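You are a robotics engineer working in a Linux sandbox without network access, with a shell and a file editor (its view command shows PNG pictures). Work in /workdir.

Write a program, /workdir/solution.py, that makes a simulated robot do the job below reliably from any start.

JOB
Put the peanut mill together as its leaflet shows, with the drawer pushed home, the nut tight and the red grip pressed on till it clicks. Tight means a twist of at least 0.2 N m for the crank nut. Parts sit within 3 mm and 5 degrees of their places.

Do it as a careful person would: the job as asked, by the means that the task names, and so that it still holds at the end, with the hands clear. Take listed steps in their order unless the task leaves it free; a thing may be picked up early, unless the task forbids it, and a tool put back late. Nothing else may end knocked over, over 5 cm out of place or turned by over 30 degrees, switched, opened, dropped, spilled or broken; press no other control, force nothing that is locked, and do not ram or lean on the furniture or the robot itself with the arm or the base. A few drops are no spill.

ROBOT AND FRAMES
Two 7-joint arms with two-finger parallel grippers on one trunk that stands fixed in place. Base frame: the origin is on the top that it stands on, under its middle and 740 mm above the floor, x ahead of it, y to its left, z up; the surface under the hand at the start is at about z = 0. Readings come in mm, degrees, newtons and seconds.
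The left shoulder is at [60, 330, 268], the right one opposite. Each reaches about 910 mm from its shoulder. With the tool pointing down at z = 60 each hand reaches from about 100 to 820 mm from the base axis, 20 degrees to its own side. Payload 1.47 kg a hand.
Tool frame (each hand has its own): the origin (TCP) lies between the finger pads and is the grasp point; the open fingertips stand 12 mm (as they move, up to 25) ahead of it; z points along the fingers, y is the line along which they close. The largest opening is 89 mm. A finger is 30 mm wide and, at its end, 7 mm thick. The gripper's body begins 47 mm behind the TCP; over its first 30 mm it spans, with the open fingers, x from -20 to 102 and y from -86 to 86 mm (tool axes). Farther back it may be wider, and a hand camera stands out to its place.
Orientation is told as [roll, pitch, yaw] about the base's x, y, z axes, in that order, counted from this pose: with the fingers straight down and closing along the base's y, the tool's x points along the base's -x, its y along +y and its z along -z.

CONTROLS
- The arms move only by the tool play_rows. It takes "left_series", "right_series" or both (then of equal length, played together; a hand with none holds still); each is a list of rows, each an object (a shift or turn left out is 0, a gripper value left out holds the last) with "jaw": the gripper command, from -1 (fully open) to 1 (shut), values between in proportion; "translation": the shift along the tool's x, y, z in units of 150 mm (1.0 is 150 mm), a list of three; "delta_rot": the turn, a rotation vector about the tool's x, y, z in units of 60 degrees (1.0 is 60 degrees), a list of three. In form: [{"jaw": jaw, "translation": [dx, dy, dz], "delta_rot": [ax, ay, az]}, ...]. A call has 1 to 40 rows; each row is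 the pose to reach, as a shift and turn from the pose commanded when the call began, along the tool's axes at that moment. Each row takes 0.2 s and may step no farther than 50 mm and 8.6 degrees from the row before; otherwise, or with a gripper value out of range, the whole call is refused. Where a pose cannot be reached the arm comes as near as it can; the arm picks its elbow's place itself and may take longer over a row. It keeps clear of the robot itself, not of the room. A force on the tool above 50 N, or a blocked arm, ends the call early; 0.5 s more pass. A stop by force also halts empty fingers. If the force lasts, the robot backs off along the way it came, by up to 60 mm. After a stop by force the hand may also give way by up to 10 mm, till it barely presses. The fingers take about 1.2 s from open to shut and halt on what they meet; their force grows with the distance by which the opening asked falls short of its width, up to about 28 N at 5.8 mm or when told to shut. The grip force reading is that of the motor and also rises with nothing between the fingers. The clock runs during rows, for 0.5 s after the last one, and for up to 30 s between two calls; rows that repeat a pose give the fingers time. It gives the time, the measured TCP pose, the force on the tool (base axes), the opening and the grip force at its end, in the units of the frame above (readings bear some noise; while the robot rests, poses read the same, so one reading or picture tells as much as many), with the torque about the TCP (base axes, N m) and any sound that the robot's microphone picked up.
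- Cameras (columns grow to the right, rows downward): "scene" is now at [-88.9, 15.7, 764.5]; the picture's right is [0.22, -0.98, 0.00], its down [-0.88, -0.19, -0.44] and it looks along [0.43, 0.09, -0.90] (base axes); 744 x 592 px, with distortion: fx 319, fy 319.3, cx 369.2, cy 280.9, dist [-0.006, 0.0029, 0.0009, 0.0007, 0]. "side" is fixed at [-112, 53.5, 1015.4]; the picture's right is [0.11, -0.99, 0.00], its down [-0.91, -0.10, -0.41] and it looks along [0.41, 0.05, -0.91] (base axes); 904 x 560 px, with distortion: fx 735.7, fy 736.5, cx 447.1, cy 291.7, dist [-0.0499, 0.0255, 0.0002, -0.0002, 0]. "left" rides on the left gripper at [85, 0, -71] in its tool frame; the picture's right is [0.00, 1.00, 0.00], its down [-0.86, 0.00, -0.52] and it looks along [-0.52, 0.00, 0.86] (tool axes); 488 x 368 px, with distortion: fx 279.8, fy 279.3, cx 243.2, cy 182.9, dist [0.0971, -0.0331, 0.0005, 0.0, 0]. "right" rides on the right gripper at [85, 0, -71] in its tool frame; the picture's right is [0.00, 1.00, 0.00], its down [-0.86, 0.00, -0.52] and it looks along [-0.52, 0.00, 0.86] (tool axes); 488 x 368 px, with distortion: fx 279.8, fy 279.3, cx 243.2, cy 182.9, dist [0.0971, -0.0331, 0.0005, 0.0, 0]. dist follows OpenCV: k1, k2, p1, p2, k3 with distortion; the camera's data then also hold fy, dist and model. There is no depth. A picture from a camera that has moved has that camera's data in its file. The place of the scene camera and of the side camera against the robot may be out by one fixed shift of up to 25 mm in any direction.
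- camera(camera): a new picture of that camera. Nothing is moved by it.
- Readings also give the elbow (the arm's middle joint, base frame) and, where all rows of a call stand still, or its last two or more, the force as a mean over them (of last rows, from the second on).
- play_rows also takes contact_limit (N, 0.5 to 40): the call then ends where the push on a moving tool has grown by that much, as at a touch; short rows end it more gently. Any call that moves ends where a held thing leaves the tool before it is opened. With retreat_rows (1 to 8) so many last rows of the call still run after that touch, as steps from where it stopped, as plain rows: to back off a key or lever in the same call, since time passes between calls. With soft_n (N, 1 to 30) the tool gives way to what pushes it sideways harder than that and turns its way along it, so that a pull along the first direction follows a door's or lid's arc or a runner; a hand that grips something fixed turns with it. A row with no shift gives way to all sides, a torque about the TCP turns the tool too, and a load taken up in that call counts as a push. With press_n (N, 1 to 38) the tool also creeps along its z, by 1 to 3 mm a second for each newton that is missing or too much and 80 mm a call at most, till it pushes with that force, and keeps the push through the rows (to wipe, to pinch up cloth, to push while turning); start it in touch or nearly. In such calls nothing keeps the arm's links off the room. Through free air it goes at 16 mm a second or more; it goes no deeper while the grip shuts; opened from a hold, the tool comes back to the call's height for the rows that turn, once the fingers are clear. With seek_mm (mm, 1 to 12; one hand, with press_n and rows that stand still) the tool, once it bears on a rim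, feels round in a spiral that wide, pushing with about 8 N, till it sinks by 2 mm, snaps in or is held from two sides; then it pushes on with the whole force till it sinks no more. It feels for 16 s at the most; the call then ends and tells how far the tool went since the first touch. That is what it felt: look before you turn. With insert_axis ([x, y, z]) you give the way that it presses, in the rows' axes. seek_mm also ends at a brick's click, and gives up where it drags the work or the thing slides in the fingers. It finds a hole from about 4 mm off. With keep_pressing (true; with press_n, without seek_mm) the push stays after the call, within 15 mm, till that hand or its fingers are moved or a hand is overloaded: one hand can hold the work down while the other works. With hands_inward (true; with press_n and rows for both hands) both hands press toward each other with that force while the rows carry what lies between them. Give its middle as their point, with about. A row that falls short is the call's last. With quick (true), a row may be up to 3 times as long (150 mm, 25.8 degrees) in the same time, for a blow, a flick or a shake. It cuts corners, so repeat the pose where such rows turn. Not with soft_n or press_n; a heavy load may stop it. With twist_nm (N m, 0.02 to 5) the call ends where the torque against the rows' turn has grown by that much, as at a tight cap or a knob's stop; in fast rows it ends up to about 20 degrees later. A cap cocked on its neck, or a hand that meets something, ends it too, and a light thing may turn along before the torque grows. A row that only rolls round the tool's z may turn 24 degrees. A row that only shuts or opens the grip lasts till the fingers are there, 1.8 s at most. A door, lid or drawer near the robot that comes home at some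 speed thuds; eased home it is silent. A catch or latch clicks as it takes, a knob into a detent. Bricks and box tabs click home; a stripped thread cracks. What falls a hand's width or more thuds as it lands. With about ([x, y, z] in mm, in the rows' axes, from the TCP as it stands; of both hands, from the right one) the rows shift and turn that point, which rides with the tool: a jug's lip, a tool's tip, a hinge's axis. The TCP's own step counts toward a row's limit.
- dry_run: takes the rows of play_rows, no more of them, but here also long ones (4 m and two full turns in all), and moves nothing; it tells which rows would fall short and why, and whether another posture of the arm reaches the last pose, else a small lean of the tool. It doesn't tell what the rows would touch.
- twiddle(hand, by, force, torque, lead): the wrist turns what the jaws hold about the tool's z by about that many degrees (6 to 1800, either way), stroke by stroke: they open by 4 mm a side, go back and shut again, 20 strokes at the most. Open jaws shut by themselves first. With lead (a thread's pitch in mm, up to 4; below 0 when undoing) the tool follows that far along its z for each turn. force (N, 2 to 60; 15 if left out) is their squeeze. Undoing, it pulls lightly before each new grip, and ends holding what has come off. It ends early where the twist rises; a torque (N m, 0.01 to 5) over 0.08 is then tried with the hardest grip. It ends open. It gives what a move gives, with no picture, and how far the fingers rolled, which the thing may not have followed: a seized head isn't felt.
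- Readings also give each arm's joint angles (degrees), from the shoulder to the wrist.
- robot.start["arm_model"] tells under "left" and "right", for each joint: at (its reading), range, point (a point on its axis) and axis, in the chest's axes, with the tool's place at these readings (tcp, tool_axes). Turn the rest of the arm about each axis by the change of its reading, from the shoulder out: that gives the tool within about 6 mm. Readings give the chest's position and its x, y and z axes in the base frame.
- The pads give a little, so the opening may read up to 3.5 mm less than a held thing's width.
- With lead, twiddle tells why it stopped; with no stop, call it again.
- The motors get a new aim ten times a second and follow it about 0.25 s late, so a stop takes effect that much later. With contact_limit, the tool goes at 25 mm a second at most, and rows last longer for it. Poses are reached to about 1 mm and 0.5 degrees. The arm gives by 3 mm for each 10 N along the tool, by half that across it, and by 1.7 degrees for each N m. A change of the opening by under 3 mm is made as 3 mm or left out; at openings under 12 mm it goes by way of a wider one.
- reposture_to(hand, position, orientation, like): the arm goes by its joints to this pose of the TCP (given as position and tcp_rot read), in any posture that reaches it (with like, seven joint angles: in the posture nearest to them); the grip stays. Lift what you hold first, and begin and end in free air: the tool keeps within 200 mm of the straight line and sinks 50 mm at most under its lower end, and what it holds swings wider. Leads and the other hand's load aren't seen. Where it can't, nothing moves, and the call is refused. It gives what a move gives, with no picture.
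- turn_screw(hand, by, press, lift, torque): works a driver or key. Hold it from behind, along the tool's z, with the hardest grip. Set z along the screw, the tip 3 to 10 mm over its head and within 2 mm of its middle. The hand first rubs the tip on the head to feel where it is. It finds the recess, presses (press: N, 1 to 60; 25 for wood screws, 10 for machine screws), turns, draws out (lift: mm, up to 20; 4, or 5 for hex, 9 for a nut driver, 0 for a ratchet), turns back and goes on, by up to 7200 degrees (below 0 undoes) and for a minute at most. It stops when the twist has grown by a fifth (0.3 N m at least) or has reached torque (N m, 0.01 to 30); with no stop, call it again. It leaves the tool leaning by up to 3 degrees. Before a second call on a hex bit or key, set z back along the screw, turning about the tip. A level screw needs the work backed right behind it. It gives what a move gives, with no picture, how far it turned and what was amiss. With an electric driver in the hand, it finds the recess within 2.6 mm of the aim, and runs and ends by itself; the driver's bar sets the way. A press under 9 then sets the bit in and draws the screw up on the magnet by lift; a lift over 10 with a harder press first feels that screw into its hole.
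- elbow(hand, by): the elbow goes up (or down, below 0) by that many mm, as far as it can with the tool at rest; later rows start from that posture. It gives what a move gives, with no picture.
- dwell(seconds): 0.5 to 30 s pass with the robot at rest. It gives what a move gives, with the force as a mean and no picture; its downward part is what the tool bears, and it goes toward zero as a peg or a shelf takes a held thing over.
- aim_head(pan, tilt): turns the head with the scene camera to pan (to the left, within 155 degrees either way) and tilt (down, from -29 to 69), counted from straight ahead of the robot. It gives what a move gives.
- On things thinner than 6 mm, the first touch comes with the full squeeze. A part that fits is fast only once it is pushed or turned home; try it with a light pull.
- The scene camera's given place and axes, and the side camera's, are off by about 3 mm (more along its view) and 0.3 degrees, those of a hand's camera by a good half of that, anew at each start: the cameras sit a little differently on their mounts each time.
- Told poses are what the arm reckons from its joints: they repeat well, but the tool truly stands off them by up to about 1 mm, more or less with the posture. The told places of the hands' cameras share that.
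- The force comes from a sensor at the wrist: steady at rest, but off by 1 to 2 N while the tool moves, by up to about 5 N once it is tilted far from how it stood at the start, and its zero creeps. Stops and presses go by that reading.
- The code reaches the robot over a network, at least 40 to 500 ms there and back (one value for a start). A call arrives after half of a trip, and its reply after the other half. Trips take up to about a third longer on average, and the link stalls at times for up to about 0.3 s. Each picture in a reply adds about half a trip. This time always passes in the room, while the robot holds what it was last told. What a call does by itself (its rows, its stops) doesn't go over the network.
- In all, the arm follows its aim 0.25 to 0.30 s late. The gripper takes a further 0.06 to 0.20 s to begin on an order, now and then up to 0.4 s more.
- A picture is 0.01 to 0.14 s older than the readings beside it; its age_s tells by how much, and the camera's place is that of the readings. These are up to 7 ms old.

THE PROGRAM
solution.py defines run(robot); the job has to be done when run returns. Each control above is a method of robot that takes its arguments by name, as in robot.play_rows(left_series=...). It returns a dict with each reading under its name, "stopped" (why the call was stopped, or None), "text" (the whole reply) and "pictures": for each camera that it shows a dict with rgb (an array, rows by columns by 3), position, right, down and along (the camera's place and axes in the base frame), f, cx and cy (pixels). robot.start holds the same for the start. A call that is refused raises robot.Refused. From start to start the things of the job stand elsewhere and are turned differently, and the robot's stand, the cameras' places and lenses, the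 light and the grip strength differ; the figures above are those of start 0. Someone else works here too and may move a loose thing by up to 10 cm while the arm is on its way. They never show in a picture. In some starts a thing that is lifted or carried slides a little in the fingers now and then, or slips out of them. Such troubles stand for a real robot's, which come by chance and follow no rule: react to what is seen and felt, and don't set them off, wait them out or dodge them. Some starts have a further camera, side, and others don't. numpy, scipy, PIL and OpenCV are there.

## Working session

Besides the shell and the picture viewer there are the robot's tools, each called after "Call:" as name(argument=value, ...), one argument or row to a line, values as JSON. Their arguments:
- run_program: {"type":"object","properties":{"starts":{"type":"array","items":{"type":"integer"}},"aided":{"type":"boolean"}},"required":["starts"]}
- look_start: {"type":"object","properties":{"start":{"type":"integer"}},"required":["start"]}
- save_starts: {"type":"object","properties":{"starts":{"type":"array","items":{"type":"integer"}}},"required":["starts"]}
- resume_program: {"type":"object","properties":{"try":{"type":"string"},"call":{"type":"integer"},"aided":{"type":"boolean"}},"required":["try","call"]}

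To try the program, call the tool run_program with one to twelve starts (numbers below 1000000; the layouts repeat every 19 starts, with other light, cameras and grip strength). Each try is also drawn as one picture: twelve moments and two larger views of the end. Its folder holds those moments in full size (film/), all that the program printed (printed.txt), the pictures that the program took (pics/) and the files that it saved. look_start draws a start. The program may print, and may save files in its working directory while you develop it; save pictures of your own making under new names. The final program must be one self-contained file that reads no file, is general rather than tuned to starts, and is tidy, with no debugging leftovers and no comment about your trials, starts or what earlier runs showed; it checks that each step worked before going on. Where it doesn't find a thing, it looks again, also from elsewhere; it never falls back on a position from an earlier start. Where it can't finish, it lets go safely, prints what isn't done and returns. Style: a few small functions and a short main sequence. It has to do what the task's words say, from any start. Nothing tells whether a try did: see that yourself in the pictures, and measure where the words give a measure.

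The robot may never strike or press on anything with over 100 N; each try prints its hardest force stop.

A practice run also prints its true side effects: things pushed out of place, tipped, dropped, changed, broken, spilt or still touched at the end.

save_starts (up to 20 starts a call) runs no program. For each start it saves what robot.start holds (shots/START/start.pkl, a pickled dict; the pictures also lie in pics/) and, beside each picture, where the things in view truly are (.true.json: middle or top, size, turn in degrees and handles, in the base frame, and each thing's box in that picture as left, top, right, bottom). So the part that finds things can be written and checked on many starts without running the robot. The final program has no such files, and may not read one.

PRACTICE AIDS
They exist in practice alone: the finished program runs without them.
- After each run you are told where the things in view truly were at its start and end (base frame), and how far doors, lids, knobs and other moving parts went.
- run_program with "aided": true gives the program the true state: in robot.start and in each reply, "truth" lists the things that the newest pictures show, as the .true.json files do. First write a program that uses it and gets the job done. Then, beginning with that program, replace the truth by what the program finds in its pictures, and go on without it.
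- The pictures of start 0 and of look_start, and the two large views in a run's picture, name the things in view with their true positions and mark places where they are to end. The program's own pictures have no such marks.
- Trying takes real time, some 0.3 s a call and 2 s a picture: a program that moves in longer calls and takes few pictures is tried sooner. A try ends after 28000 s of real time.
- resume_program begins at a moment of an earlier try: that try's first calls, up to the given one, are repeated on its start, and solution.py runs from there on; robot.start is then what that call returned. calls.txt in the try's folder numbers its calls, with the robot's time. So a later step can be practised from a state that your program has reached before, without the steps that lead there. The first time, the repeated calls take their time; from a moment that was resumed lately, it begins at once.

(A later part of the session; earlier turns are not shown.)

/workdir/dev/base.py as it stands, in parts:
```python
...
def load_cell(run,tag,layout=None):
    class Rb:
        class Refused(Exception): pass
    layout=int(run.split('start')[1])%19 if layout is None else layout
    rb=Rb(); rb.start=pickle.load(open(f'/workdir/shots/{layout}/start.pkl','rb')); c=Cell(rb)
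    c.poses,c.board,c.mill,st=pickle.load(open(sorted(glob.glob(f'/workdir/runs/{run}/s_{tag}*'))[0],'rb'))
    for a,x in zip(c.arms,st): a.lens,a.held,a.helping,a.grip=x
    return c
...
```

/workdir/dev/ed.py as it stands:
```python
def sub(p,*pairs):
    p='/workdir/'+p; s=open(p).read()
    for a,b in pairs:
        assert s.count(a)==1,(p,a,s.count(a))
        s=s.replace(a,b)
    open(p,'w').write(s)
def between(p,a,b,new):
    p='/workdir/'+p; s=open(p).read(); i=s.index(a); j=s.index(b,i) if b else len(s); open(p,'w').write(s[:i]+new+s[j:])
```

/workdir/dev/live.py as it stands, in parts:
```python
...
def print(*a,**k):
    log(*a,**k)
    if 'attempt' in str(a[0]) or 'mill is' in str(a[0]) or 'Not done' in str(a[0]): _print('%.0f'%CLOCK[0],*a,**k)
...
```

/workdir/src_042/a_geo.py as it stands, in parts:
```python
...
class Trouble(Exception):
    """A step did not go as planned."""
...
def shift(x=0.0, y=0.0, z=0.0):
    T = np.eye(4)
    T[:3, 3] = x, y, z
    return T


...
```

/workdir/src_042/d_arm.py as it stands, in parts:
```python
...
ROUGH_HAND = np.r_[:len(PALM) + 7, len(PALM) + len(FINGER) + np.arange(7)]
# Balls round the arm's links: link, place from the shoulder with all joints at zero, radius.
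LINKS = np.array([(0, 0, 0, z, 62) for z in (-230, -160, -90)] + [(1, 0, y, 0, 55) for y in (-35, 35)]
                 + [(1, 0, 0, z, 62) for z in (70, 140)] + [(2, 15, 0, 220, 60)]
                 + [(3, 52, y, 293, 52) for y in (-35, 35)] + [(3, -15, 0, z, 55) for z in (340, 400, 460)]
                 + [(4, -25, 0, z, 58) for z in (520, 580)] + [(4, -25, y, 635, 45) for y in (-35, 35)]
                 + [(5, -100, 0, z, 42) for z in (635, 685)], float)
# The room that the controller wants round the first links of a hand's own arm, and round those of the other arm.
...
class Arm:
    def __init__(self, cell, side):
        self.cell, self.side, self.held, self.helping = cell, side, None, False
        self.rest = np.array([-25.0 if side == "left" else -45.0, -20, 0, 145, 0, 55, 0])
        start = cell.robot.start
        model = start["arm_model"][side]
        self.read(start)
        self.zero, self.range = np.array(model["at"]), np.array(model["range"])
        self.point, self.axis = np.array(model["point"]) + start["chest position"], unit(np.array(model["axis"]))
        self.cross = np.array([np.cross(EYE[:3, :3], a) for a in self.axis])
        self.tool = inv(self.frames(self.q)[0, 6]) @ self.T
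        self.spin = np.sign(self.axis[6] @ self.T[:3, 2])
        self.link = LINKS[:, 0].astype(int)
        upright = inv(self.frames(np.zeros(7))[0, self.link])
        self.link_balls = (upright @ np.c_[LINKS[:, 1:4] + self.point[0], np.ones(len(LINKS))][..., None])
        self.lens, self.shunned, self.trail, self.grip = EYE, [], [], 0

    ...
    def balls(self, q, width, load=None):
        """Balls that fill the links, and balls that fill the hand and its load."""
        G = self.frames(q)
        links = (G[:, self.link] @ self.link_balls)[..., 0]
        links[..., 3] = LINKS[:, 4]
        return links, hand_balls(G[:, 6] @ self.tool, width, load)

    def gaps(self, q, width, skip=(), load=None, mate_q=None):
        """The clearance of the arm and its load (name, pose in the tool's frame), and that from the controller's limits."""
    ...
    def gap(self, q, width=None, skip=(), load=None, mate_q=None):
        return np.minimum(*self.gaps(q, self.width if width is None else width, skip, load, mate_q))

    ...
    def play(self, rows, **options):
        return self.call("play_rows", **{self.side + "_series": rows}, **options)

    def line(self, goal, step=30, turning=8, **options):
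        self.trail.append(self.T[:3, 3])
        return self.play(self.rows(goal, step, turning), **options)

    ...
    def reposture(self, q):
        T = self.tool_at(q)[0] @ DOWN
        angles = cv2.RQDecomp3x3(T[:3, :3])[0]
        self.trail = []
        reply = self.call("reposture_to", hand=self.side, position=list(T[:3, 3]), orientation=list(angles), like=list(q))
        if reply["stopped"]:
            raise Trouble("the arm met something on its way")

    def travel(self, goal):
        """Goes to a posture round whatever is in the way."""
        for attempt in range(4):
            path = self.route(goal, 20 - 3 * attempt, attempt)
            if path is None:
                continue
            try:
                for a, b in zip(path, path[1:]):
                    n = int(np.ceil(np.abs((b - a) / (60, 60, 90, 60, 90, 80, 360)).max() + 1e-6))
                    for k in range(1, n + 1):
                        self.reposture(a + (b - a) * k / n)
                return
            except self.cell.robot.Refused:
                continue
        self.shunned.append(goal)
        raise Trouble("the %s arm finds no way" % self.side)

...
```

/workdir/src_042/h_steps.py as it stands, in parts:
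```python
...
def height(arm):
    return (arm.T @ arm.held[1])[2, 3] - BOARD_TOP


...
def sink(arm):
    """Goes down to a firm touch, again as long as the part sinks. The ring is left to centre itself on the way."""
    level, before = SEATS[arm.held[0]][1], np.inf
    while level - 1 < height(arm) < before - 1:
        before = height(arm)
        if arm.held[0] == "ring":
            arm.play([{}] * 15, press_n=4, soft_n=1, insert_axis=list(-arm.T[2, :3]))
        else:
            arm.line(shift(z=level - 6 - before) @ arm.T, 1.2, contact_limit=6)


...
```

```bash
cd /workdir; cat src/i_crank.py; cat dev/live.sh dev/build.sh dev/v.sh; cat dev/dbg.py; cat dev/base.py; cat /tmp/a.py
```

```text
# ---------------------------------------------------------------- the crank, its nut and its grip

TOP = ("crank", "nut", "grip", "spindle")


def holding_pose(crank, beneath=False):
    """The level tool pose that has the crank's end between the fingers, or on top of the shut fingers."""
    x, y, _ = apply(crank, (PIN, 0, 0))
    return flat(x, y, BOARD_TOP + SEATS["crank"][1] - 15.5 * beneath, heading(crank[:, 0])) @ shift(fingertip(8) - 10) @ turn(y=90) @ DOWN


def team(cell, yaws):
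    """A yaw of the crank at which one hand can hold its end while the other works from above.

    Gives (yaw, helper, its posture on the way in, its posture when holding) or None.
    """
    tools = np.array([holding_pose(seat(cell, "crank", yaw)) for yaw in yaws])
    above = np.array([seat(cell, "crank", yaw, 172) @ pinch(27, 4.5) for yaw in ALL_ROUND])
    best, plan = np.inf, None
    for helper in cell.arms:
        postures, cost = helper.reach(tools, 32, ("crank", "nut", "grip"), ((EYE, 50),))
        cost += np.abs(wrap(np.array(yaws) - (65 if helper.side == "left" else -65))) / 45
        for k in np.flatnonzero(cost < 30):
            holding = helper.solve(tools[k:k + 1], postures[k:k + 1])[0][0]
            work = cell.mate(helper).reach(above, 40, TOP, ((shift(z=45), 0),), holding)[1]
            total = cost[k] + np.minimum(work, 20).mean()
            if (work < 20).sum() >= 6 and total < best:
                best, plan = total, (yaws[k], helper, postures[k], holding)
    return plan


def best_team(cell):
    plan = team(cell, np.arange(0, 360, 10))
    if not plan:
        raise Trouble("the two hands can't work together at the crank")
    return plan


def roll(arm, angle, step, **options):
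    """Turns the tool about its own axis; clockwise from above for a tool that points down."""
    n = max(1, int(np.ceil(abs(angle) / step)))
    return arm.play([{"delta_rot": [0, 0, angle * k / n / 60]} for k in range(1, n + 1)], **options)


def roll_range(cell, arm, width):
    """How far the tool can roll back and forth from where it is."""
    limits = []
    for way in -1, 1:
        angles = way * np.arange(5, 340, 5)
        q = arm.q + np.outer(angles * arm.spin, np.arange(7) == 6)
        free = (np.abs(q[:, 6]) < 162) & (arm.gap(q, width, (*TOP, "guide")) > 1)
        limits.append(way * 5 * np.argmin(free))
    return limits


def rollable(arm, tools, angle, width, skip):
    """The posture above one of the tool poses from which the tool can roll by the angle, and the pose's index."""
    postures, cost = arm.reach(tools, width, skip, ((shift(z=45), 0),))
    for share in 0.5, 1:
        rolled = postures + np.eye(7)[6] * share * angle * arm.spin
        cost[(np.abs(rolled[:, 6]) > 162) | (arm.gap(rolled, width, skip, mate_q=arm.cell.mate(arm).rest) < 2)] = np.inf
    return cost.min(), arm, postures[cost.argmin()], cost.argmin()


@functools.cache
def crank_with(*mounted):
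    """The shape of the crank with what is mounted on it."""
    places = {"nut": shift(z=NUT_HOME - SEATS["crank"][1]), "grip": shift(PIN, 0, 8.4)}
    return Shape(*SHAPES["crank"].solids, *[Lathe(*SHAPES[name].solids[0].profile, at=places[name]) for name in mounted])


def find_crank(cell):
    """Looks which way the crank points."""
    yaw, droop = heading(cell.poses["crank"][:, 0]), turn(y=1 if "nut" in cell.mill else 5)
    shape, views = crank_with(*[name for name in cell.mill if name in ("nut", "grip")]), []
    for side, angles, least in (None, (0, -6, 6), CLEAR), (yaw + 90, range(0, 360, 8), FOUND):
        views += glances(cell, [(seat(cell, "crank", 0)[:3, 3], side, 18, 220)])
        T, share, _ = best_of(fit(shape, seat(cell, "crank", yaw + a) @ droop, views, (2, 2, 1, 2, 2, 4)) for a in angles)
        if share > least:
            cell.note("crank", T)
            return heading(T[:, 0])
    raise Trouble("the crank is not on the spindle")


def on_axis(cell, yaw, level):
    return flat(*cell.poses["body"][:2, 3], BOARD_TOP + level, yaw)


def twirl(cell, angle, sides=(0, 180)):
    """Takes the crank's hub, or the nut on it, with the tool on the mill's axis, and turns it clockwise."""
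    level, width = (NUT_HOME + 9, 27.4) if "nut" in cell.mill else (SEATS["crank"][1] + 7, 22)
    yaw = heading(cell.poses["crank"][:, 0])
    tools = np.array([on_axis(cell, yaw + side, level) @ pinch(width, 4.5) for side in sides])
    cost, arm, posture, k = min((rollable(arm, tools, angle, width + 20, TOP) for arm in cell.arms), key=lambda plan: plan[0])
    if cost == np.inf:
        raise Trouble("no hand can turn the crank")
    arm.go(posture)
    confirm(cell, "body", [cell.look(arm)], np.array(STANDING) / 2)
    arm.jaws(width + 20)
    for rise in 15, 0:
        arm.line(on_axis(cell, yaw + sides[k], level + rise) @ pinch(width, 4.5), 4, contact_limit=4)
    arm.jaws(0)
    roll(arm, angle, 6, twist_nm=0.1)
    withdraw(arm)
    cell.note("crank", seat(cell, "crank", yaw - angle))


def turn_crank(cell, yaw):
    for attempt in range(6):
        angle = np.clip(wrap(find_crank(cell) - yaw), -100, 100)
        if abs(angle) < 1.5 + 0.5 * attempt:
            return
        twirl(cell, angle)
    raise Trouble("the crank can't be turned to its place")


def fit_crank(cell, name):
    """Sets the crank on the spindle and turns it, pressing lightly, till it sinks over the hexagon."""
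    if sits_already(cell, name):
        return
    level = SEATS[name][1]
    yaw = best_team(cell)[0] + 70
    arm = fetch(cell, name, *seats(cell, name, [yaw - 35]), axial=True)
    goals, ways = seats(cell, name, yaw + np.array([0, 20, -20, 40, -40, 80, -80, 130, -130, 180]))
    for k, goal in enumerate(goals):
        cost, _, posture, _ = rollable(arm, goal[None] @ inv(arm.held[1]), 75, arm.width + 14, (name, "spindle"))
        if cost < np.inf:
            break
    yaw = heading(carry(cell, arm, goals[k:k + 1], ways)[:, 0])
    lower(cell, arm, yaw, level + 14.5)
    for probe in PROBES[:7]:
        if height(arm) < level + 2.8:
            let_go(cell, arm)
            return find_crank(cell)
        steer(arm, shift(*probe) @ seat(cell, name, yaw, height(arm) + 1.5), 3)
        roll(arm, 70, 2.5, press_n=2)
        sink(arm)
    raise Trouble("the crank does not go over the hexagon")


def prepare_top(cell, name):
    """Has one hand hold the crank's end; the other lowers the part onto its place, unless it is there already."""
    there = sits_already(cell, name) or near_seat(cell, name, 8) and tilt_of(cell.poses[name]) < 6
    best, yaw = best_team(cell), find_crank(cell)
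    plan = abs(wrap(yaw - best[0])) < 25 and team(cell, [yaw])
    if not plan:
        turn_crank(cell, best[0])
    _, helper, posture, holding = plan or best
    worker = cell.mate(helper)
    if there:
        worker.park()
    else:
        fetch(cell, name, *seats(cell, name), arms=[worker], mate_q=holding)
        yaw = heading(carry(cell, worker, *seats(cell, name), holding)[:, 0])
    helper.travel(posture)
    if not confirm(cell, "crank", [cell.look(helper)], (1, 1, 0.7, 1.5, 1.5, 3)):
        raise Trouble("the crank is not where it was")
    goal = holding_pose(cell.poses["crank"], name == "grip")
    helper.jaws(34 if name == "nut" else 0)
    for back, below in (25, 5), (0, 5), (0, 0):
        helper.line(shift(z=-below) @ goal @ shift(z=-back), 3, contact_limit=3)
    helper.helping = True
    if norm((goal - helper.T)[:3, 3]) > 3:
        raise Trouble("the fingers met something at the crank's end")
    if name == "nut":
        helper.jaws(18)
    if not there:
        lower(cell, worker, yaw, SEATS[name][1] + 2.8)
        release(cell, worker)
    return worker, helper


def go_above(arm, tools, width):
    """Brings the tool above one of the poses, and gives that pose."""
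    postures, cost = arm.reach(tools, width, TOP, ((shift(z=25), 0),))
    if cost.min() == np.inf:
        raise Trouble("the %s hand can't reach the top of the mill" % arm.side)
    arm.go(postures[cost.argmin()])
    return tools[cost.argmin()]


def regrip_nut(cell, arm, angle):
    """Lets the nut go, rolls by the angle and grips it again with the tool on the mill's axis."""
    def centre():
        arm.line(on_axis(cell, heading(-arm.T[:, 0]), cell.poses["nut"][2, 3] - BOARD_TOP + 10) @ pinch(27.4, 4.5), 3)

    arm.jaws(38)
    centre()
    roll(arm, angle, 22)
    centre()
    idle = arm.twist
    arm.jaws(0)
    if abs(arm.width - 27.5) > 3:
        raise Trouble("the nut is not between the fingers")
    return idle


def run_nut_down(cell, arm):
    """Screws the nut down in long strokes till it meets the crank."""
    for _ in range(25):
        back, forth = roll_range(cell, arm, 38)
        regrip_nut(cell, arm, back)
        arm.play([{}] * 3, press_n=12)
        stopped = roll(arm, forth - back, 20, press_n=12, twist_nm=0.1)["stopped"]
        arm.line(shift(z=0.4 * max(0, arm.force[2])) @ arm.T)
        cell.poses["nut"][2, 3] = max(BOARD_TOP + NUT_HOME, cell.poses["nut"][2, 3] - (forth - back) / 360)
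        if stopped:
            return
    raise Trouble("the nut does not run down")


def tighten_nut(cell, arm, helper):
    """Turns the nut in small steps, with the fingers closing across the crank; gives the greatest twist."""
    most = 0
    for _ in range(3):
        back, forth = roll_range(cell, arm, 38)
        across = wrap(heading(arm.T[:, 0]) - heading(helper.T[:, 2]) - 24, 180)
        idle = regrip_nut(cell, arm, min(across + np.array([-180, 0, 180]), key=lambda a: max(back - a, a + 48 - forth)))
        for _ in range(6):
            roll(arm, 8, 2)
            most = max(most, arm.twist - idle)
            if most > 0.3:
                return most
    return most


def fit_nut(cell, name):
    worker, helper = prepare_top(cell, name)
    top = np.array([seat(cell, name, yaw, cell.poses[name][2, 3] - BOARD_TOP + 10) for yaw in ALL_ROUND])
    tool = go_above(worker, top @ pinch(27.4, 4.5), 45)
    worker.jaws(45)
    worker.line(tool, 4, contact_limit=4)
    for _ in range(3):
        run_nut_down(cell, worker)
        tight = tighten_nut(cell, worker, helper) > 0.23
        if tight:
            break
    withdraw(worker)
    cell.poses[name] = seat(cell, name, 0, NUT_HOME)
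    seen = confirm(cell, name, [cell.look(worker), cell.look(helper)], (1.5, 1.5, 2, 1, 1, 1))
    withdraw(helper)
    if not (tight and seen and cell.poses[name][2, 3] < BOARD_TOP + NUT_HOME + 2.5):
        raise Trouble("the nut is not tight on the crank")
#!/bin/bash
# live.sh [run_dir tag [until] [attempts]]: builds the debugging program, to start over or to resume
cd /workdir; dev/build.sh dev/truth.py dev/dbg.py dev/live.py
if [ -n "$1" ]; then f=$(ls -t runs/$1/s_$2*.pkl | head -1); t=$(echo $f | sed 's/.*_\([0-9.]*\)\.pkl/\1/')
sed -i "s#^RESUME=None#RESUME='/workdir/$f'; UNTIL='$3'; ATTEMPTS=${4:-2}#" solution.py
echo $f call $(awk -v t=$t '$2+0<=t+0.05 && $4!="camera" {n=$1} END{print n}' runs/$1/calls.txt); fi
python -m pyflakes solution.py 2>/dev/null | head; python -c "import ast;ast.parse(open('solution.py').read())"
#!/bin/bash
# usage: build.sh extra files...
cd /workdir; cat src/*.py "$@" > solution.py
#!/bin/bash
# filtered log: hides routine lines
d=${1:-$(ls -dt /workdir/runs/*/ | head -1)}; d=/workdir/runs/$(basename $d)
python3 - $d <<'P'
import sys,re
for l in open(sys.argv[1]+'/log.txt'):
    l=l.rstrip(); w=l.split()
    v=[abs(float(x)) for x in re.findall(r'-?\d+\.\d*',l.split('[',1)[1])] if '[' in l else [0]
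    if len(w)<2: continue
    if w[1]=='confirm' and float(w[3])>=.31 and max(v)<2.5: continue
    if w[1]=='hold' and float(w[3])>=.3 and max(v[:3])<2.5 and max(v[3:]+[0])<6: continue
    if w[1]=='width' and abs(float(w[2])-float(w[3]))<2.5: continue
    if w[1]=='search' and float(w[3])>.31: continue
    if w[1]=='roll' and 'STOP' not in l and ('{}' in l and w[2]!='8' or 'press_n\': 12' in l or w[2]=='8' and float(re.findall(r'M \[.*, (.*)\]',l)[0])<.25): continue
    if w[1]=='STOPPED' and l.endswith('None') or len(w)>2 and w[2].startswith('[') and 'tilt' in l and w[1] not in('->',): continue
    if w[1] in('team','survey') or w[1]=='DONE' and w[3]=='True' or w[1:3]==['crank','share'] and float(w[3])>.31: continue
    print(re.sub(' +',' ',l)[:190])
P

import pickle,time,os
np.set_printoptions(precision=2,suppress=True,linewidth=170)
NPIC=[0]
def overlay(v,items,tag):
    im=cv2.resize(v.rgb[:,:,::-1],None,fx=2,fy=2,interpolation=cv2.INTER_CUBIC); im=(255*(im/255.)**0.7).astype(np.uint8)
    for k,(sh,T) in enumerate(items):
        P,D=visible_edges(sh,T,v,[x for j,x in enumerate(items) if j!=k])
        if len(P):
            for p in v.project(apply(T,P))*2+.5: cv2.circle(im,(int(round(p[0]*8)),int(round(p[1]*8))),7,[(0,255,0),(255,0,255),(0,255,255)][k%3],-1,cv2.LINE_AA,3)
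    cv2.putText(im,tag,(5,25),0,.8,(0,0,255),2)
    cv2.imwrite('o%03d_%s.jpg'%(NPIC[0],tag.replace(' ','_')),im); NPIC[0]+=1
def say(tag,arm,r):
    print('%-14s t=%.0f p=%s F=%s M=%s w=%.1f gf=%.0f %s %s'%(tag,r['clock'],arm.T[:3,3].round(1),arm.force.round(1),np.array(r[arm.side+'_moment']).round(2),arm.width,r[arm.side+'_grasp_force'],(r['stopped'] or '')[:70],{k:v for k,v in r.items() if k not in STD and v and 'mean force' not in k and 'joints allow' not in k and 'stopped in' not in k}or''))
STD={'clock','stopped','text','pictures','truth','chest position','chest axes','head pan, tilt','arm_model'}|{s+k for s in('left','right') for k in('_position','_tcp_rot','_wrist_force','_moment','_gripper_width','_grasp_force','_joint angles','_elbow')}
def pose(T): return '%s tilt %.1f yaw %.1f'%(T[:3,3].round(2),tilt_of(T),heading(T[:3,0]))

def restore(robot,path):
    cell=Cell(robot); cell.poses,cell.board,st=pickle.load(open(path,'rb'))
    for a,(l,h) in zip(cell.arms,st): a.lens,a.held=l,h
    return cell
_call=Arm.call; VERB=True
def dcall(self,control,**k):
    q0=self.q
    try:
        r=_call(self,control,**k)
        if control=='reposture_to' and (r['stopped'] or np.abs(self.q-k['like']).max()>15): print('STOPPED',q0.round(),np.round(k['like']),self.q.round(),r['stopped'])
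        return r
    except self.cell.robot.Refused as e:
        if VERB: print('REFUSED',control,self.q.round(),np.round(k.get('like',0)),str(e)[:300], self.gap(np.array(k['like'])).round() if 'like' in k else '')
        raise
Arm.call=dcall
_line=Arm.line
def dline(self,goal,step=30,turning=8,**o):
    r=_line(self,goal,step,turning,**o); e=norm((goal-self.T)[:3,3])
    if VERB>1 or (e>3 and not r['stopped']) or (r['stopped'] and 'contact' not in r['stopped'] and 'touch' not in r['stopped']): print('LINE',self.side,'t=%.1f miss %.1f'%(r['clock'],e),self.force.round(1),r['stopped'],{k:v for k,v in r.items() if k not in STD and v and 'mean force' not in k})
    return r
Arm.line=dline

import sys,pickle,glob,time
exec(''.join(open(f).read() for f in sorted(glob.glob('/workdir/src/*.py'))))
exec(open('/workdir/dev/truth.py').read())
np.set_printoptions(precision=2,suppress=True,linewidth=170)
RUNS=(0,2,3,4,5,8,12,13,14,15,16,17)
def overlay(v,sh,T,size=380,color=(0,255,0)):
    P,D=sh.edges(apply(inv(T),v.T[:3,3])); uv=v.project(apply(T,P)); c=(uv.min(0)+uv.max(0))/2
    half=max((uv.max(0)-uv.min(0)).max()/2+6,20); S=size/(2*half)
    M=np.array([[S,0,-(c[0]-half)*S],[0,S,-(c[1]-half)*S]])
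    im=cv2.warpAffine(v.rgb[:,:,::-1],M,(size,size),flags=cv2.INTER_CUBIC); im=(255*(im/255.)**0.7).astype(np.uint8)
    for p in uv@M[:,:2].T+M[:,2]: cv2.circle(im,(int(round(p[0]*8)),int(round(p[1]*8))),7,color,-1,cv2.LINE_AA,3)
    return im
def sheet(ims,cols,name='/workdir/v/m.png'):
    ims=list(ims)
    while len(ims)%cols: ims.append(ims[0]*0)
    cv2.imwrite(name,np.vstack([np.hstack(ims[k:k+cols]) for k in range(0,len(ims),cols)]))
def load_view(run,name,lens=EYE):
    import json
    from PIL import Image
    p=json.load(open(f'/workdir/runs/{run}/pics/{name}.json')); p['rgb']=np.array(Image.open(f'/workdir/runs/{run}/pics/{name}.png').convert('RGB'))
    return View(p,lens)
def load_cell(run,tag,layout=None):
    class Rb:
        class Refused(Exception): pass
    layout=int(run.split('start')[1])%19 if layout is None else layout
    rb=Rb(); rb.start=pickle.load(open(f'/workdir/shots/{layout}/start.pkl','rb')); c=Cell(rb)
    c.poses,c.board,c.mill,st=pickle.load(open(sorted(glob.glob(f'/workdir/runs/{run}/s_{tag}*'))[0],'rb'))
    for a,x in zip(c.arms,st): a.lens,a.held,a.helping,a.grip=x
    return c
def pose(T): return '%s tilt %.1f yaw %.1f'%(T[:3,3].round(1),tilt_of(T),heading(T[:3,0]))
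def pics_of(run):
    import os
    cams=[float(l.split()[1]) for l in open(f'/workdir/runs/{run}/calls.txt') if len(l.split())>3 and l.split()[3]=='camera']
    fs=sorted((f[:-4] for f in os.listdir(f'/workdir/runs/{run}/pics') if f.endswith('.png') and not f.startswith('000')),key=lambda f:int(f.split('_')[0]))
    return list(zip(cams[-len(fs):],fs))
def tool_of(v):
    Tc=np.eye(4); Tc[:3,:3]=np.array([[0,1,0],[-.857,0,-.516],[-.516,0,.857]]).T; Tc[:3,3]=CAMERA
    return v.told@inv(Tc)
def first_holds(name,pattern='039_*'):
    out=[]
    for d in sorted(glob.glob('/workdir/runs/'+pattern)):
        run=d.split('/')[-1]; P=pics_of(run); c=load_cell(run,'body'); cur=None
        for l in open(d+'/log.txt'):
            w=l.split()
            if len(w)>4 and w[1]=='clasp': cur=w if w[2]==name else None
            if len(w)>3 and w[1]=='hold' and cur:
                t=float(w[0]); f=min((p for p in P if cur[3] in p[1]),key=lambda p:abs(p[0]-t))[1]
                out.append((run,cur[5],load_view(run,f,c.arms[cur[3]=='right'].lens),f)); cur=None
    return out
import sys,json; sys.path.insert(0,'/workdir/dev')
from base import *
c=load_cell('042_start90','body'); ims=[]
for side,q,p in pickle.load(open('/workdir/runs/044_start90/arm.pkl','rb')):
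    v=View(p); im=(255*(v.rgb[:,:,::-1]/255)**.6).astype(np.uint8).copy()
    a=c.arms[side=='right']; l,h=a.balls(q[None],88)
    for k,b in enumerate(l[0]):
        d=v.depth(b[:3])
        if d>100:
            u=unit(b[:3]-v.T[:3,3]); e=unit(np.cross(u,UP)); f=np.cross(u,e); t=np.linspace(0,6.28,40)[:,None]
            cv2.polylines(im,[v.project(b[:3]+b[3]*(np.cos(t)*e+np.sin(t)*f)).round().astype(np.int32)],True,(0,0,255) if k>=8 else (0,200,0),1)
    ims.append(im[100:])
sheet(ims,2)
```

```bash
cd /workdir; grep -n -i "ring\|sink\|play" runs/042_start92/log.txt | head -30; for s in 81 82 83 85 86 87 88 89 91; do echo == $s; grep -n "sink\|soft" runs/042_start$s/log.txt | head -8; done; cat dev/live.py
```

```text
6:99 search ring 0.45
17:99    ring [ 140.5  -177.11   10.54] tilt 25.9 yaw 0.2
47:237   confirm ring 0.53 [-0.1  0.3  0.1]
48:242 clasp ring left tilt 30/15 [ 140.38 -176.86   10.6 ] tilt 25.9 yaw 0.1
49:250   confirm ring 0.50 [-1.6 -0.4  0.3]
51:263   hold ring 0.51  [-0.3 -0.7 -1. ] [ 1.  0. -1.]
52:269   hold ring 0.53  [0.8 0.5 0.3] [ 0.  0. -0.]
54:272   hold ring 0.56  [-0.4 -0.1 -0.1] [-0. -0.  0.]
56:278   touch ring h 67.0 miss [-0.4 -0.1  7. ] F [ 0.3 -0.9 -1.9]
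57:280 STOP left play_rows stopped in row 7 (left hand): the force on the tool passed its limit at 50 N (the readings are from after the stop); the commanded pose is now the mea
59:285   confirm ring 0.51 [ 0.7 -0.2 -0.2]
60:285 DONE ring True real 814
82:354   confirm ring 0.53 [-0.2  0.7 -0. ]
84:357   confirm ring 0.53 [ 0.2  0.  -0. ]
== 81
== 82
== 83
== 85
== 86
== 87
== 88
== 89
== 91


# ---- debugging layer for whole runs
import sys
RESUME=None
ALL=['drawer','ring','spindle','hopper','guide','crank','nut','grip']
CLOCK=[0]
def dump(cell,tag):
    pickle.dump((cell.poses,cell.board,cell.mill,[(a.lens,a.held,a.helping,a.grip) for a in cell.arms]),open('s_%s_%.1f.pkl'%(tag,CLOCK[0]),'wb'))
def wrap_fn(name,before=None,after=None):
    f=globals()[name]
    def g(*a,**k):
        if before: before(*a,**k)
        r=f(*a,**k)
        if after: after(r,*a,**k)
        return r
    globals()[name]=g
_c2=Arm.call
def c2(self,control,**k):
    try: r=_c2(self,control,**k)
    except Slipped: log('SLIP',control,self.held[0],pose(self.T@self.held[1])); raise
    if r.get('heard'): log('HEARD',r['heard'])
    if r['stopped'] and 'as much as was asked' not in r['stopped'] and 'twist' not in r['stopped'] and 'torque' not in r['stopped']: log('STOP',self.side,control,r['stopped'][:150])
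    return r
Arm.call=c2
_read=Arm.read
def read(self,r): CLOCK[0]=r['clock']; _read(self,r)
Arm.read=read
LOGF=[]
_print=print
def log(*a,**k):
    with open('log.txt','a') as f: _print('%.0f'%CLOCK[0],*a,file=f,**k)
def print(*a,**k):
    log(*a,**k)
    if 'attempt' in str(a[0]) or 'mill is' in str(a[0]) or 'Not done' in str(a[0]): _print('%.0f'%CLOCK[0],*a,**k)
def true_now(cell,names):
    r=cell.robot.camera(camera='scene')
    if 'truth' not in r: return
    TP=truth_poses(r['truth']); B=TP.get('body',cell.poses.get('body',EYE))
    f=lambda T:'(%.0f %.0f %.1f t%.0f y%.0f)'%(*T[:3,3],tilt_of(T),heading(T[:3,0]))
    log(' TRUE body',f(B),*[n+f(inv(B)@TP[n]) for n in names if n in TP])
def step_done(r,cell,step,name,*a):
    log('DONE',name,r,'real %.0f'%(time.time()-T0)); 
    if name=='body': [log('  ',n,pose(T)) for n,T in cell.poses.items()]
    true_now(cell,[n for n in ALL if n in cell.mill[-2:]+[name] or n=='spindle' and n in cell.mill]); dump(cell,name)
T0=time.time()
wrap_fn('persist',None,step_done)
wrap_fn('clasp',lambda cell,name,arm,g,w,q:log('clasp',name,arm.side,'tilt %.0f/%.0f'%(tilt_of(cell.poses[name]@g@DOWN),tilt_of(g@DOWN)),pose(cell.poses[name])),lambda r,cell,name,arm,g,w,q:log(' width',arm.width,w))
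wrap_fn('set_down',lambda cell,arm,g:log('set_down',arm.held[0]))
wrap_fn('recover',lambda cell:dump(cell,'trouble'))
wrap_fn('look_round',lambda cell,n,*a:log('look_round',n,*a),lambda r,cell,n,*a:log(' ->',r,r and pose(cell.poses[n])))
wrap_fn('survey',lambda cell:log('survey'))
wrap_fn('search',None,lambda r,cell,n,*a:log('search',n,'%.2f'%r[1]))
wrap_fn('team',None,lambda r,cell,y:log('team',r and (round(r[0]),r[1].side)))
wrap_fn('find_crank',lambda cell:FITS.clear(),lambda r,cell:log('crank yaw %.1f'%r,'share %.2f'%best_of(FITS)[1],len(FITS)))
FITS=[];MATCHES=[]
wrap_fn('fit',None,lambda r,*a,**k:FITS.append(r))
wrap_fn('match',None,lambda r,*a,**k:MATCHES.append(r))
_confirm=confirm
def confirm(cell,name,views,*a,**k):
    MATCHES.clear(); FITS.clear(); last=cell.poses[name]; r=_confirm(cell,name,views,*a,**k); T,share=MATCHES[0]; best=best_of(MATCHES)
    if best[1]>max(FOUND,share+.07): T,share=best
    log('  confirm',name,'%.2f'%share,(T-last)[:3,3].round(1))
    if share<.27:
        for v in views: overlay(v,[(SHAPES[name],T)],'%s %.0f'%(name,CLOCK[0]))
    return r
_check_hold=check_hold
def check_hold(cell,arm,*views):
    FITS.clear(); name,old=arm.held
    try: _check_hold(cell,arm,*views)
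    finally:
        if FITS:
            log('  hold',name,'%.2f'%FITS[0][1],'slid %.2f'%best_of(FITS)[1] if len(FITS)>1 else '',(arm.held[1]-old)[:3,3].round(1),turn_of(arm.held[1]@inv(old)).round())
            if best_of(FITS)[1]<.25:
                for v in views: overlay(v,[(SHAPES[name],best_of(FITS)[0])],'hold %s %.0f'%(name,CLOCK[0]))
wrap_fn('sink',None,lambda r,arm:log('  sunk h %.1f'%height(arm),arm.force.round(1)))
wrap_fn('clear_round',lambda cell,n,p:log('clear_round',n))
_steer=steer
def steer(arm,p,step=10,**o):
    r=_steer(arm,p,step,**o)
    if r['stopped']: log('  touch',arm.held[0],'h %.1f'%height(arm),'miss',(arm.T@arm.held[1]-p)[:3,3].round(1),'F',arm.force.round(1))
    return r
_roll=roll
def roll(arm,a,step,**o):
    r=_roll(arm,a,step,**o); log('  roll %.0f'%a,o,'z %.1f'%arm.T[2,3],'F',arm.force.round(1),'M',r[arm.side+'_moment'],'q7 %.0f'%arm.q[6],'STOP' if r['stopped'] else ''); return r
def dline(self,goal,step=30,turning=8,**o):
    r=_line(self,goal,step,turning,**o); e=norm((goal-self.T)[:3,3])
    if not self.held and r['stopped'] or e>3 and not r['stopped']: log('  line',self.side,'miss %.1f'%e,self.force.round(1),'stopped' if r['stopped'] else [v for k,v in r.items() if 'reach' in k])
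    return r
Arm.line=dline
if RESUME:
    def run(robot):
        cell=Cell(robot); cell.poses,cell.board,cell.mill,st=pickle.load(open(RESUME,'rb')); tag=os.path.basename(RESUME).split('_')[1]
        for a,x in zip(cell.arms,st): a.lens,a.held,a.helping,a.grip=x
        if tag=='trouble': recover(cell)
        elif tag not in cell.mill: cell.mill.append(tag)
        for name,step in STEPS.items():
            if name in cell.mill: continue
            if not persist(cell,step,name,ATTEMPTS): return
            cell.mill.append(name)
            if name==UNTIL: return
        persist(cell,point_crank,'crank',2)
        for a in cell.arms: a.park()
        true_now(cell,ALL)
```

```bash
cd /workdir; for s in 76 77 78 80; do echo -n "$s: "; grep -B2 -A3 "touch ring" runs/041_start$s/log.txt | grep "touch\|sunk" | tr '\n' ';' | cut -c1-330; echo; done; for s in 81 82 83 84 85 86 87 88 89 90 91 92; do echo -n "$s: "; awk '/clasp ring/{f=1} /DONE ring/{f=0} f' runs/042_start$s/log.txt | grep "touch\|sunk" | tr '\n' ';' | cut -c1-330; echo; done; sed -n 52,62p runs/042_start92/log.txt | cut -c1-400
```

```text
76: 166   touch ring h 0.4 miss [0.1 0.1 8.4] F [-0.2  0.2 -1.8];278   touch ring h 73.8 miss [-0.1  0.4 13.8] F [-0.2  0.2 -1.9];286   sunk h 66.2 [-0.6  0.   2.5];

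77: 422   touch ring h 74.6 miss [ 0.2 -0.8 14.6] F [-0.1  0.1 -0.8];433   sunk h 66.9 [-0.1  0.   1.3];

78: 244   touch ring h 0.6 miss [ 0.1 -0.   8.6] F [ 0.4 -1.1 -0.2];278   touch ring h 66.7 miss [0.2 0.3 6.7] F [-0.4  0.3 -1.5];281   sunk h 66.5 [-0.6  0.5  2.4];

80: 323   touch ring h 0.5 miss [0.3 0.1 8.5] F [0.  0.7 0.9];423   touch ring h 66.8 miss [-0.3 -0.1  6.8] F [ 0.7 -0.7 -2.1];426   sunk h 66.7 [-0.1 -0.9  2.3];

81: 315   touch ring h 66.5 miss [0.5 0.1 6.5] F [-0.2  0.  -1.5];318   sunk h 66.2 [-0.8 -0.9  2.7];

82: 350   touch ring h 67.3 miss [0.3 0.1 7.3] F [ 0.  -1.2 -1.5];354   sunk h 67.0 [ 0.2 -0.3  2.9];

83: 270   touch ring h 66.7 miss [ 0.3 -0.1  6.7] F [ 0.5 -0.4 -2.2];274   sunk h 66.6 [-0.3 -0.3  0.6];

84: 300   touch ring h 66.4 miss [-0.3  0.1  6.4] F [ 0.3 -0.1 -1.5];303   sunk h 65.9 [-0.7 -0.4  3.3];

85: 271   touch ring h 67.0 miss [-0.  -0.5  7. ] F [-0.1  0.2 -1.7];274   sunk h 66.7 [0.2 0.8 2.7];

86: 174   touch ring h 1.1 miss [-0.1  0.1  9.1] F [-0.1  0.  -1.5];357   touch ring h 66.8 miss [ 0.5 -0.2  6.8] F [-0.6  0.5 -0.2];360   sunk h 66.8 [-0.2  0.2  3.2];

87: 221   touch ring h 65.3 miss [ 0.2 -0.3  5.3] F [-0.3  0.  -2.1];224   sunk h 65.1 [-0.2  0.2  2.7];

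88: 249   touch ring h 75.1 miss [-0.4 -0.4 15.1] F [ 0.5  0.1 -1.5];257   sunk h 67.7 [1.3 0.6 2.5];

89: 480   touch ring h 66.6 miss [ 0.  -0.6  6.6] F [ 0.1 -0.7 -0.2];484   sunk h 66.6 [ 0.1 -1.   1.5];

90: 239   touch ring h 66.6 miss [ 0.2 -0.3  6.6] F [ 0.3 -0.1 -1.4];242   sunk h 66.3 [ 0.6 -0.8  2.2];

91: 240   touch ring h 73.2 miss [ 0.1  0.2 13.2] F [-0.1  0.5 -1.2];248   sunk h 66.1 [0.5 0.4 1. ];

92: 278   touch ring h 67.0 miss [-0.4 -0.1  7. ] F [ 0.3 -0.9 -1.9];280   sunk h 66.6 [-0.6 -1.8 -0.1];

269   hold ring 0.53  [0.8 0.5 0.3] [ 0.  0. -0.]
269   confirm body 0.52 [-1.5  1.  -0.7]
272   hold ring 0.56  [-0.4 -0.1 -0.1] [-0. -0.  0.]
272   confirm body 0.49 [ 0.2  0.1 -0.5]
278   touch ring h 67.0 miss [-0.4 -0.1  7. ] F [ 0.3 -0.9 -1.9]
280 STOP left play_rows stopped in row 7 (left hand): the force on the tool passed its limit at 50 N (the readings are from after the stop); the commanded pose is now the mea
280   sunk h 66.6 [-0.6 -1.8 -0.1]
285   confirm ring 0.51 [ 0.7 -0.2 -0.2]
285 DONE ring True real 814
287   confirm body 0.54 [-0.  -0.4 -0. ]
290   confirm spindle 0.41 [-1.3  0.3 -0. ]
```

```bash
cd /workdir/dev; python - <<'E'
from ed import *
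sub('src/d_arm.py',
('''# Balls round the arm's links: link, place from the shoulder with all joints at zero, radius.''','''# Balls round the left arm's links: link, place from the shoulder with all joints at zero, radius.'''),
('''                 + [(5, -100, 0, z, 42) for z in (635, 685)], float)''','''                 + [(5, -100, 0, z, 42) for z in (635, 685)] + [(3, 52, 75, 293, 50), (3, 10, 65, 335, 50)], float)'''),
('''        self.link_balls = (upright @ np.c_[LINKS[:, 1:4] + self.point[0], np.ones(len(LINKS))][..., None])
''','''        places = LINKS[:, 1:4] * (1, np.sign(self.point[0, 1]), 1) + self.point[0]
        self.link_balls = upright @ np.c_[places, np.ones(len(LINKS))][..., None]
'''))
sub('src/h_steps.py',
('''    while level - 1 < height(arm) < before - 1:
        before = height(arm)
        if arm.held[0] == "ring":
            arm.play([{}] * 15, press_n=4, soft_n=1, insert_axis=list(-arm.T[2, :3]))
        else:
            arm.line(shift(z=level - 6 - before) @ arm.T, 1.2, contact_limit=6)
''','''    for _ in range(5):
        if arm.held[0] == "ring" and height(arm) > level + 3:
            arm.play([{}] * 6, press_n=4, soft_n=1, insert_axis=list(-arm.T[2, :3]))
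    while level - 1 < height(arm) < before - 1:
        before = height(arm)
        arm.line(shift(z=level - 6 - before) @ arm.T, 1.2, contact_limit=6)
'''))
E
sed -i 's/(0,0,255) if k>=8 else/(255,0,0) if k>=19 else (0,0,255) if k>=8 else/' /tmp/a.py; python /tmp/a.py; python -c "
import cv2;print(cv2.imread('/workdir/v/m.png').shape)"
```

```text
(1476, 1488, 3)
```

View /workdir/v/m.png

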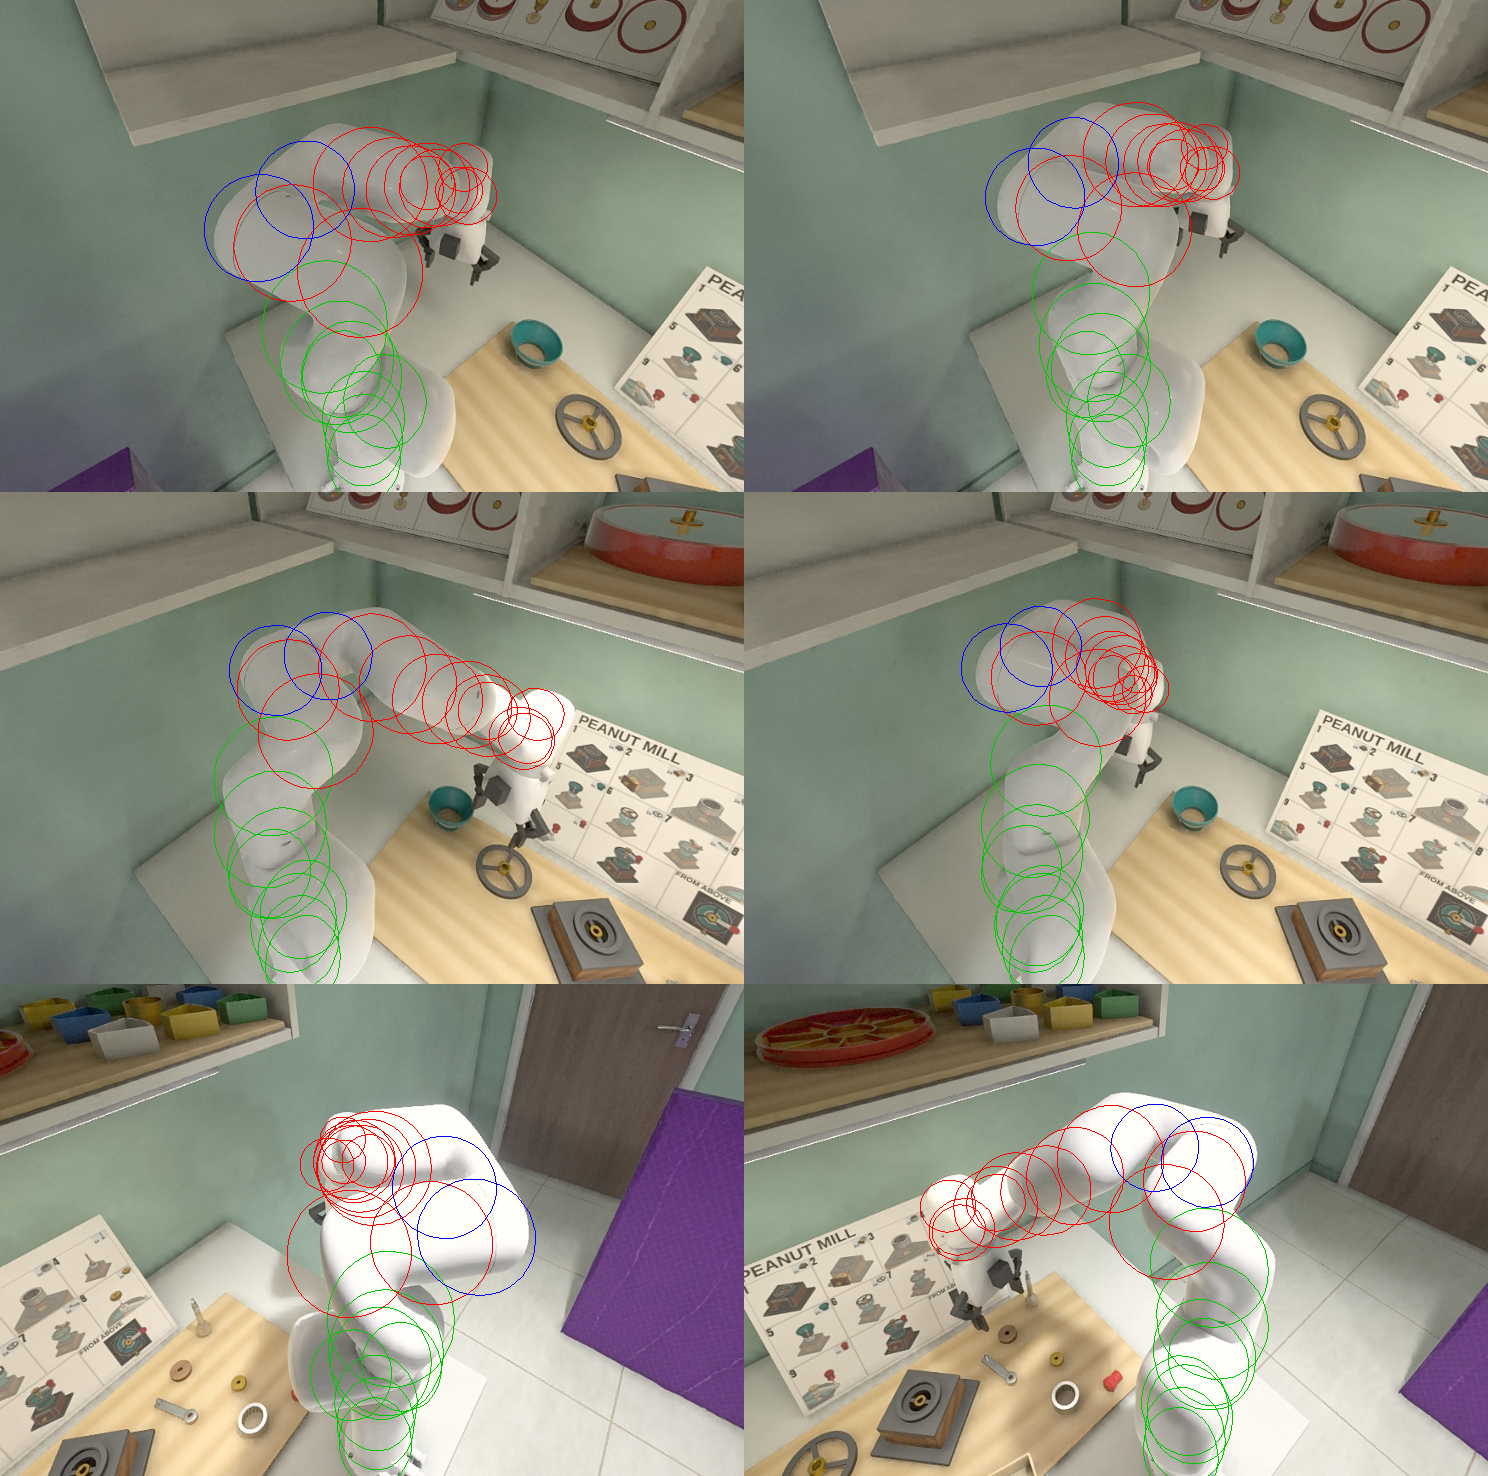

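```bash
cd /workdir/dev; python - <<'E'
from ed import *
sub('src/d_arm.py',
('''                 + [(5, -100, 0, z, 42) for z in (635, 685)] + [(3, 52, 75, 293, 50), (3, 10, 65, 335, 50)], float)''',
'''                 + [(5, -100, 0, z, 42) for z in (635, 685)]
                 + [(3, 52, 75, 293, 50), (3, -5, 75, 305, 50), (3, -35, 50, 340, 52)], float)'''))
E
sed -i 's/ims.append(im\[100:\])/ims.append(im[150:450,150:600])/; s/sheet(ims,2)/sheet(ims,3)/' /tmp/a.py; python /tmp/a.py
```

```text
(no output)
```

View /workdir/v/m.png

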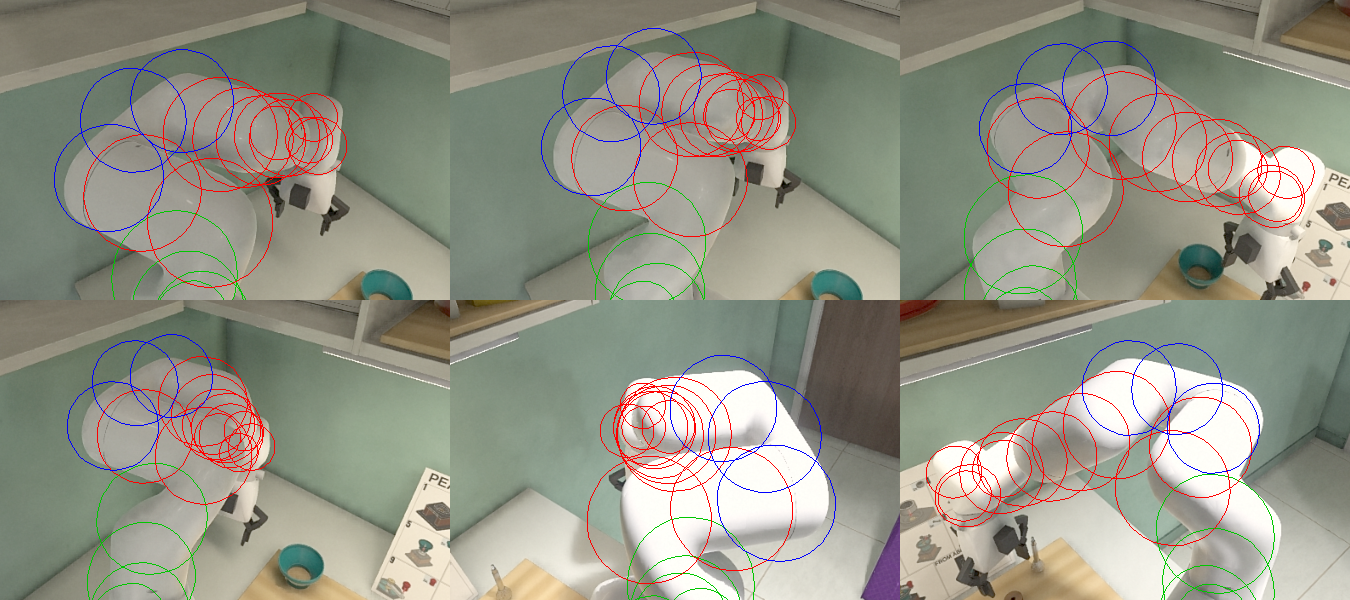

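```bash
cd /workdir/dev; python - <<'E'
from ed import *
sub('src/d_arm.py',
('''(3, -5, 75, 305, 50), (3, -35, 50, 340, 52)]''','''(3, 5, 72, 315, 46), (3, -25, 50, 345, 50)]'''),
('''        if reply["stopped"]:
            raise Trouble("the arm met something on its way")

    def travel(self, goal):''','''        return reply["stopped"]

    def travel(self, goal):'''),
('''                        self.reposture(a + (b - a) * k / n)
''','''                        if self.reposture(a + (b - a) * k / n):
                            self.shunned.append(goal)
                            raise Trouble("the %s arm met something on its way" % self.side)
'''))
E
cat > /tmp/b.py <<'E'
import sys; sys.path.insert(0,'/workdir/dev')
from base import *
c=load_cell('042_start90','body'); a=c.arms[0]
q=np.array([-29,6,-3,121,7,47,139.]); l,h=a.balls(q[None],88)
print(a.gaps(q,88), l[0][-3:], c.board[:3,3], [c.gap(l[:,k:k+1])[0].round() for k in range(5,22)])
for a in c.arms:
  for lay in range(19):
    c2=load_cell('042_start90','body',lay)
    print(c2.arms[a.side=='right'].gaps(a.rest,88)[0].round(),end='')
E
python /tmp/b.py; grep -n "STOP" runs/042_start90/log.txt ../runs/042_start90/log.txt 2>/dev/null | head -5 | cut -c1-250
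```

```text
(array([-10.45]), array([36.76])) [[ 91.74 436.13 554.62  50.  ]
 [132.3  457.76 578.91  46.  ]
 [179.6  461.32 584.69  50.  ]] [353.83  -3.15  -0.  ] [np.float64(99.0), np.float64(99.0), np.float64(99.0), np.float64(99.0), np.float64(56.0), np.float64(39.0), np.float64(28.0), np.float64(37.0), np.float64(49.0), np.float64(85.0), np.float64(99.0), np.float64(99.0), np.float64(99.0), np.float64(99.0), np.float64(25.0), np.float64(2.0), np.float64(-4.0)]
[56.][56.][56.][56.][56.][56.][56.][56.][56.][56.][56.][56.][56.][56.][56.][56.][56.][56.][56.][99.][99.][99.][99.][99.][99.][99.][99.][99.][99.][99.][99.][99.][99.][99.][99.][99.][99.][99.]../runs/042_start90/log.txt:57:279 STOPPED [ 13.  -2.  15. 125.   0.  57.   2.] [ 44.  -2.  -0. 120.  -0.  60.  -0.] [ 21.  -2.  23. 121.   1.  60.  -1.] None
../runs/042_start90/log.txt:108:656 STOPPED [-25. -20.   0. 145.   0.  55. 120.] [-34.  11.   0. 115.   7.  47. 141.] [-29.   6.  -3. 121.   7.  47. 139.] stopped (left hand): the arm was blocked (forearm on something outside); the commanded pose is 
../runs/042_start90/log.txt:109:656 STOP left reposture_to stopped (left hand): the arm was blocked (forearm on something outside); the commanded pose is now the measured one
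../runs/042_start90/log.txt:146:993 STOPPED [-25. -20.   0. 145.   0.  55. 120.] [-34.  11.   0. 115.   7.  47. 141.] [-29.   6.  -3. 121.   7.  47. 139.] stopped (left hand): the arm was blocked (forearm on something outside); the commanded pose is 
../runs/042_start90/log.txt:147:993 STOP left reposture_to stopped (left hand): the arm was blocked (forearm on something outside); the commanded pose is now the measured one
```

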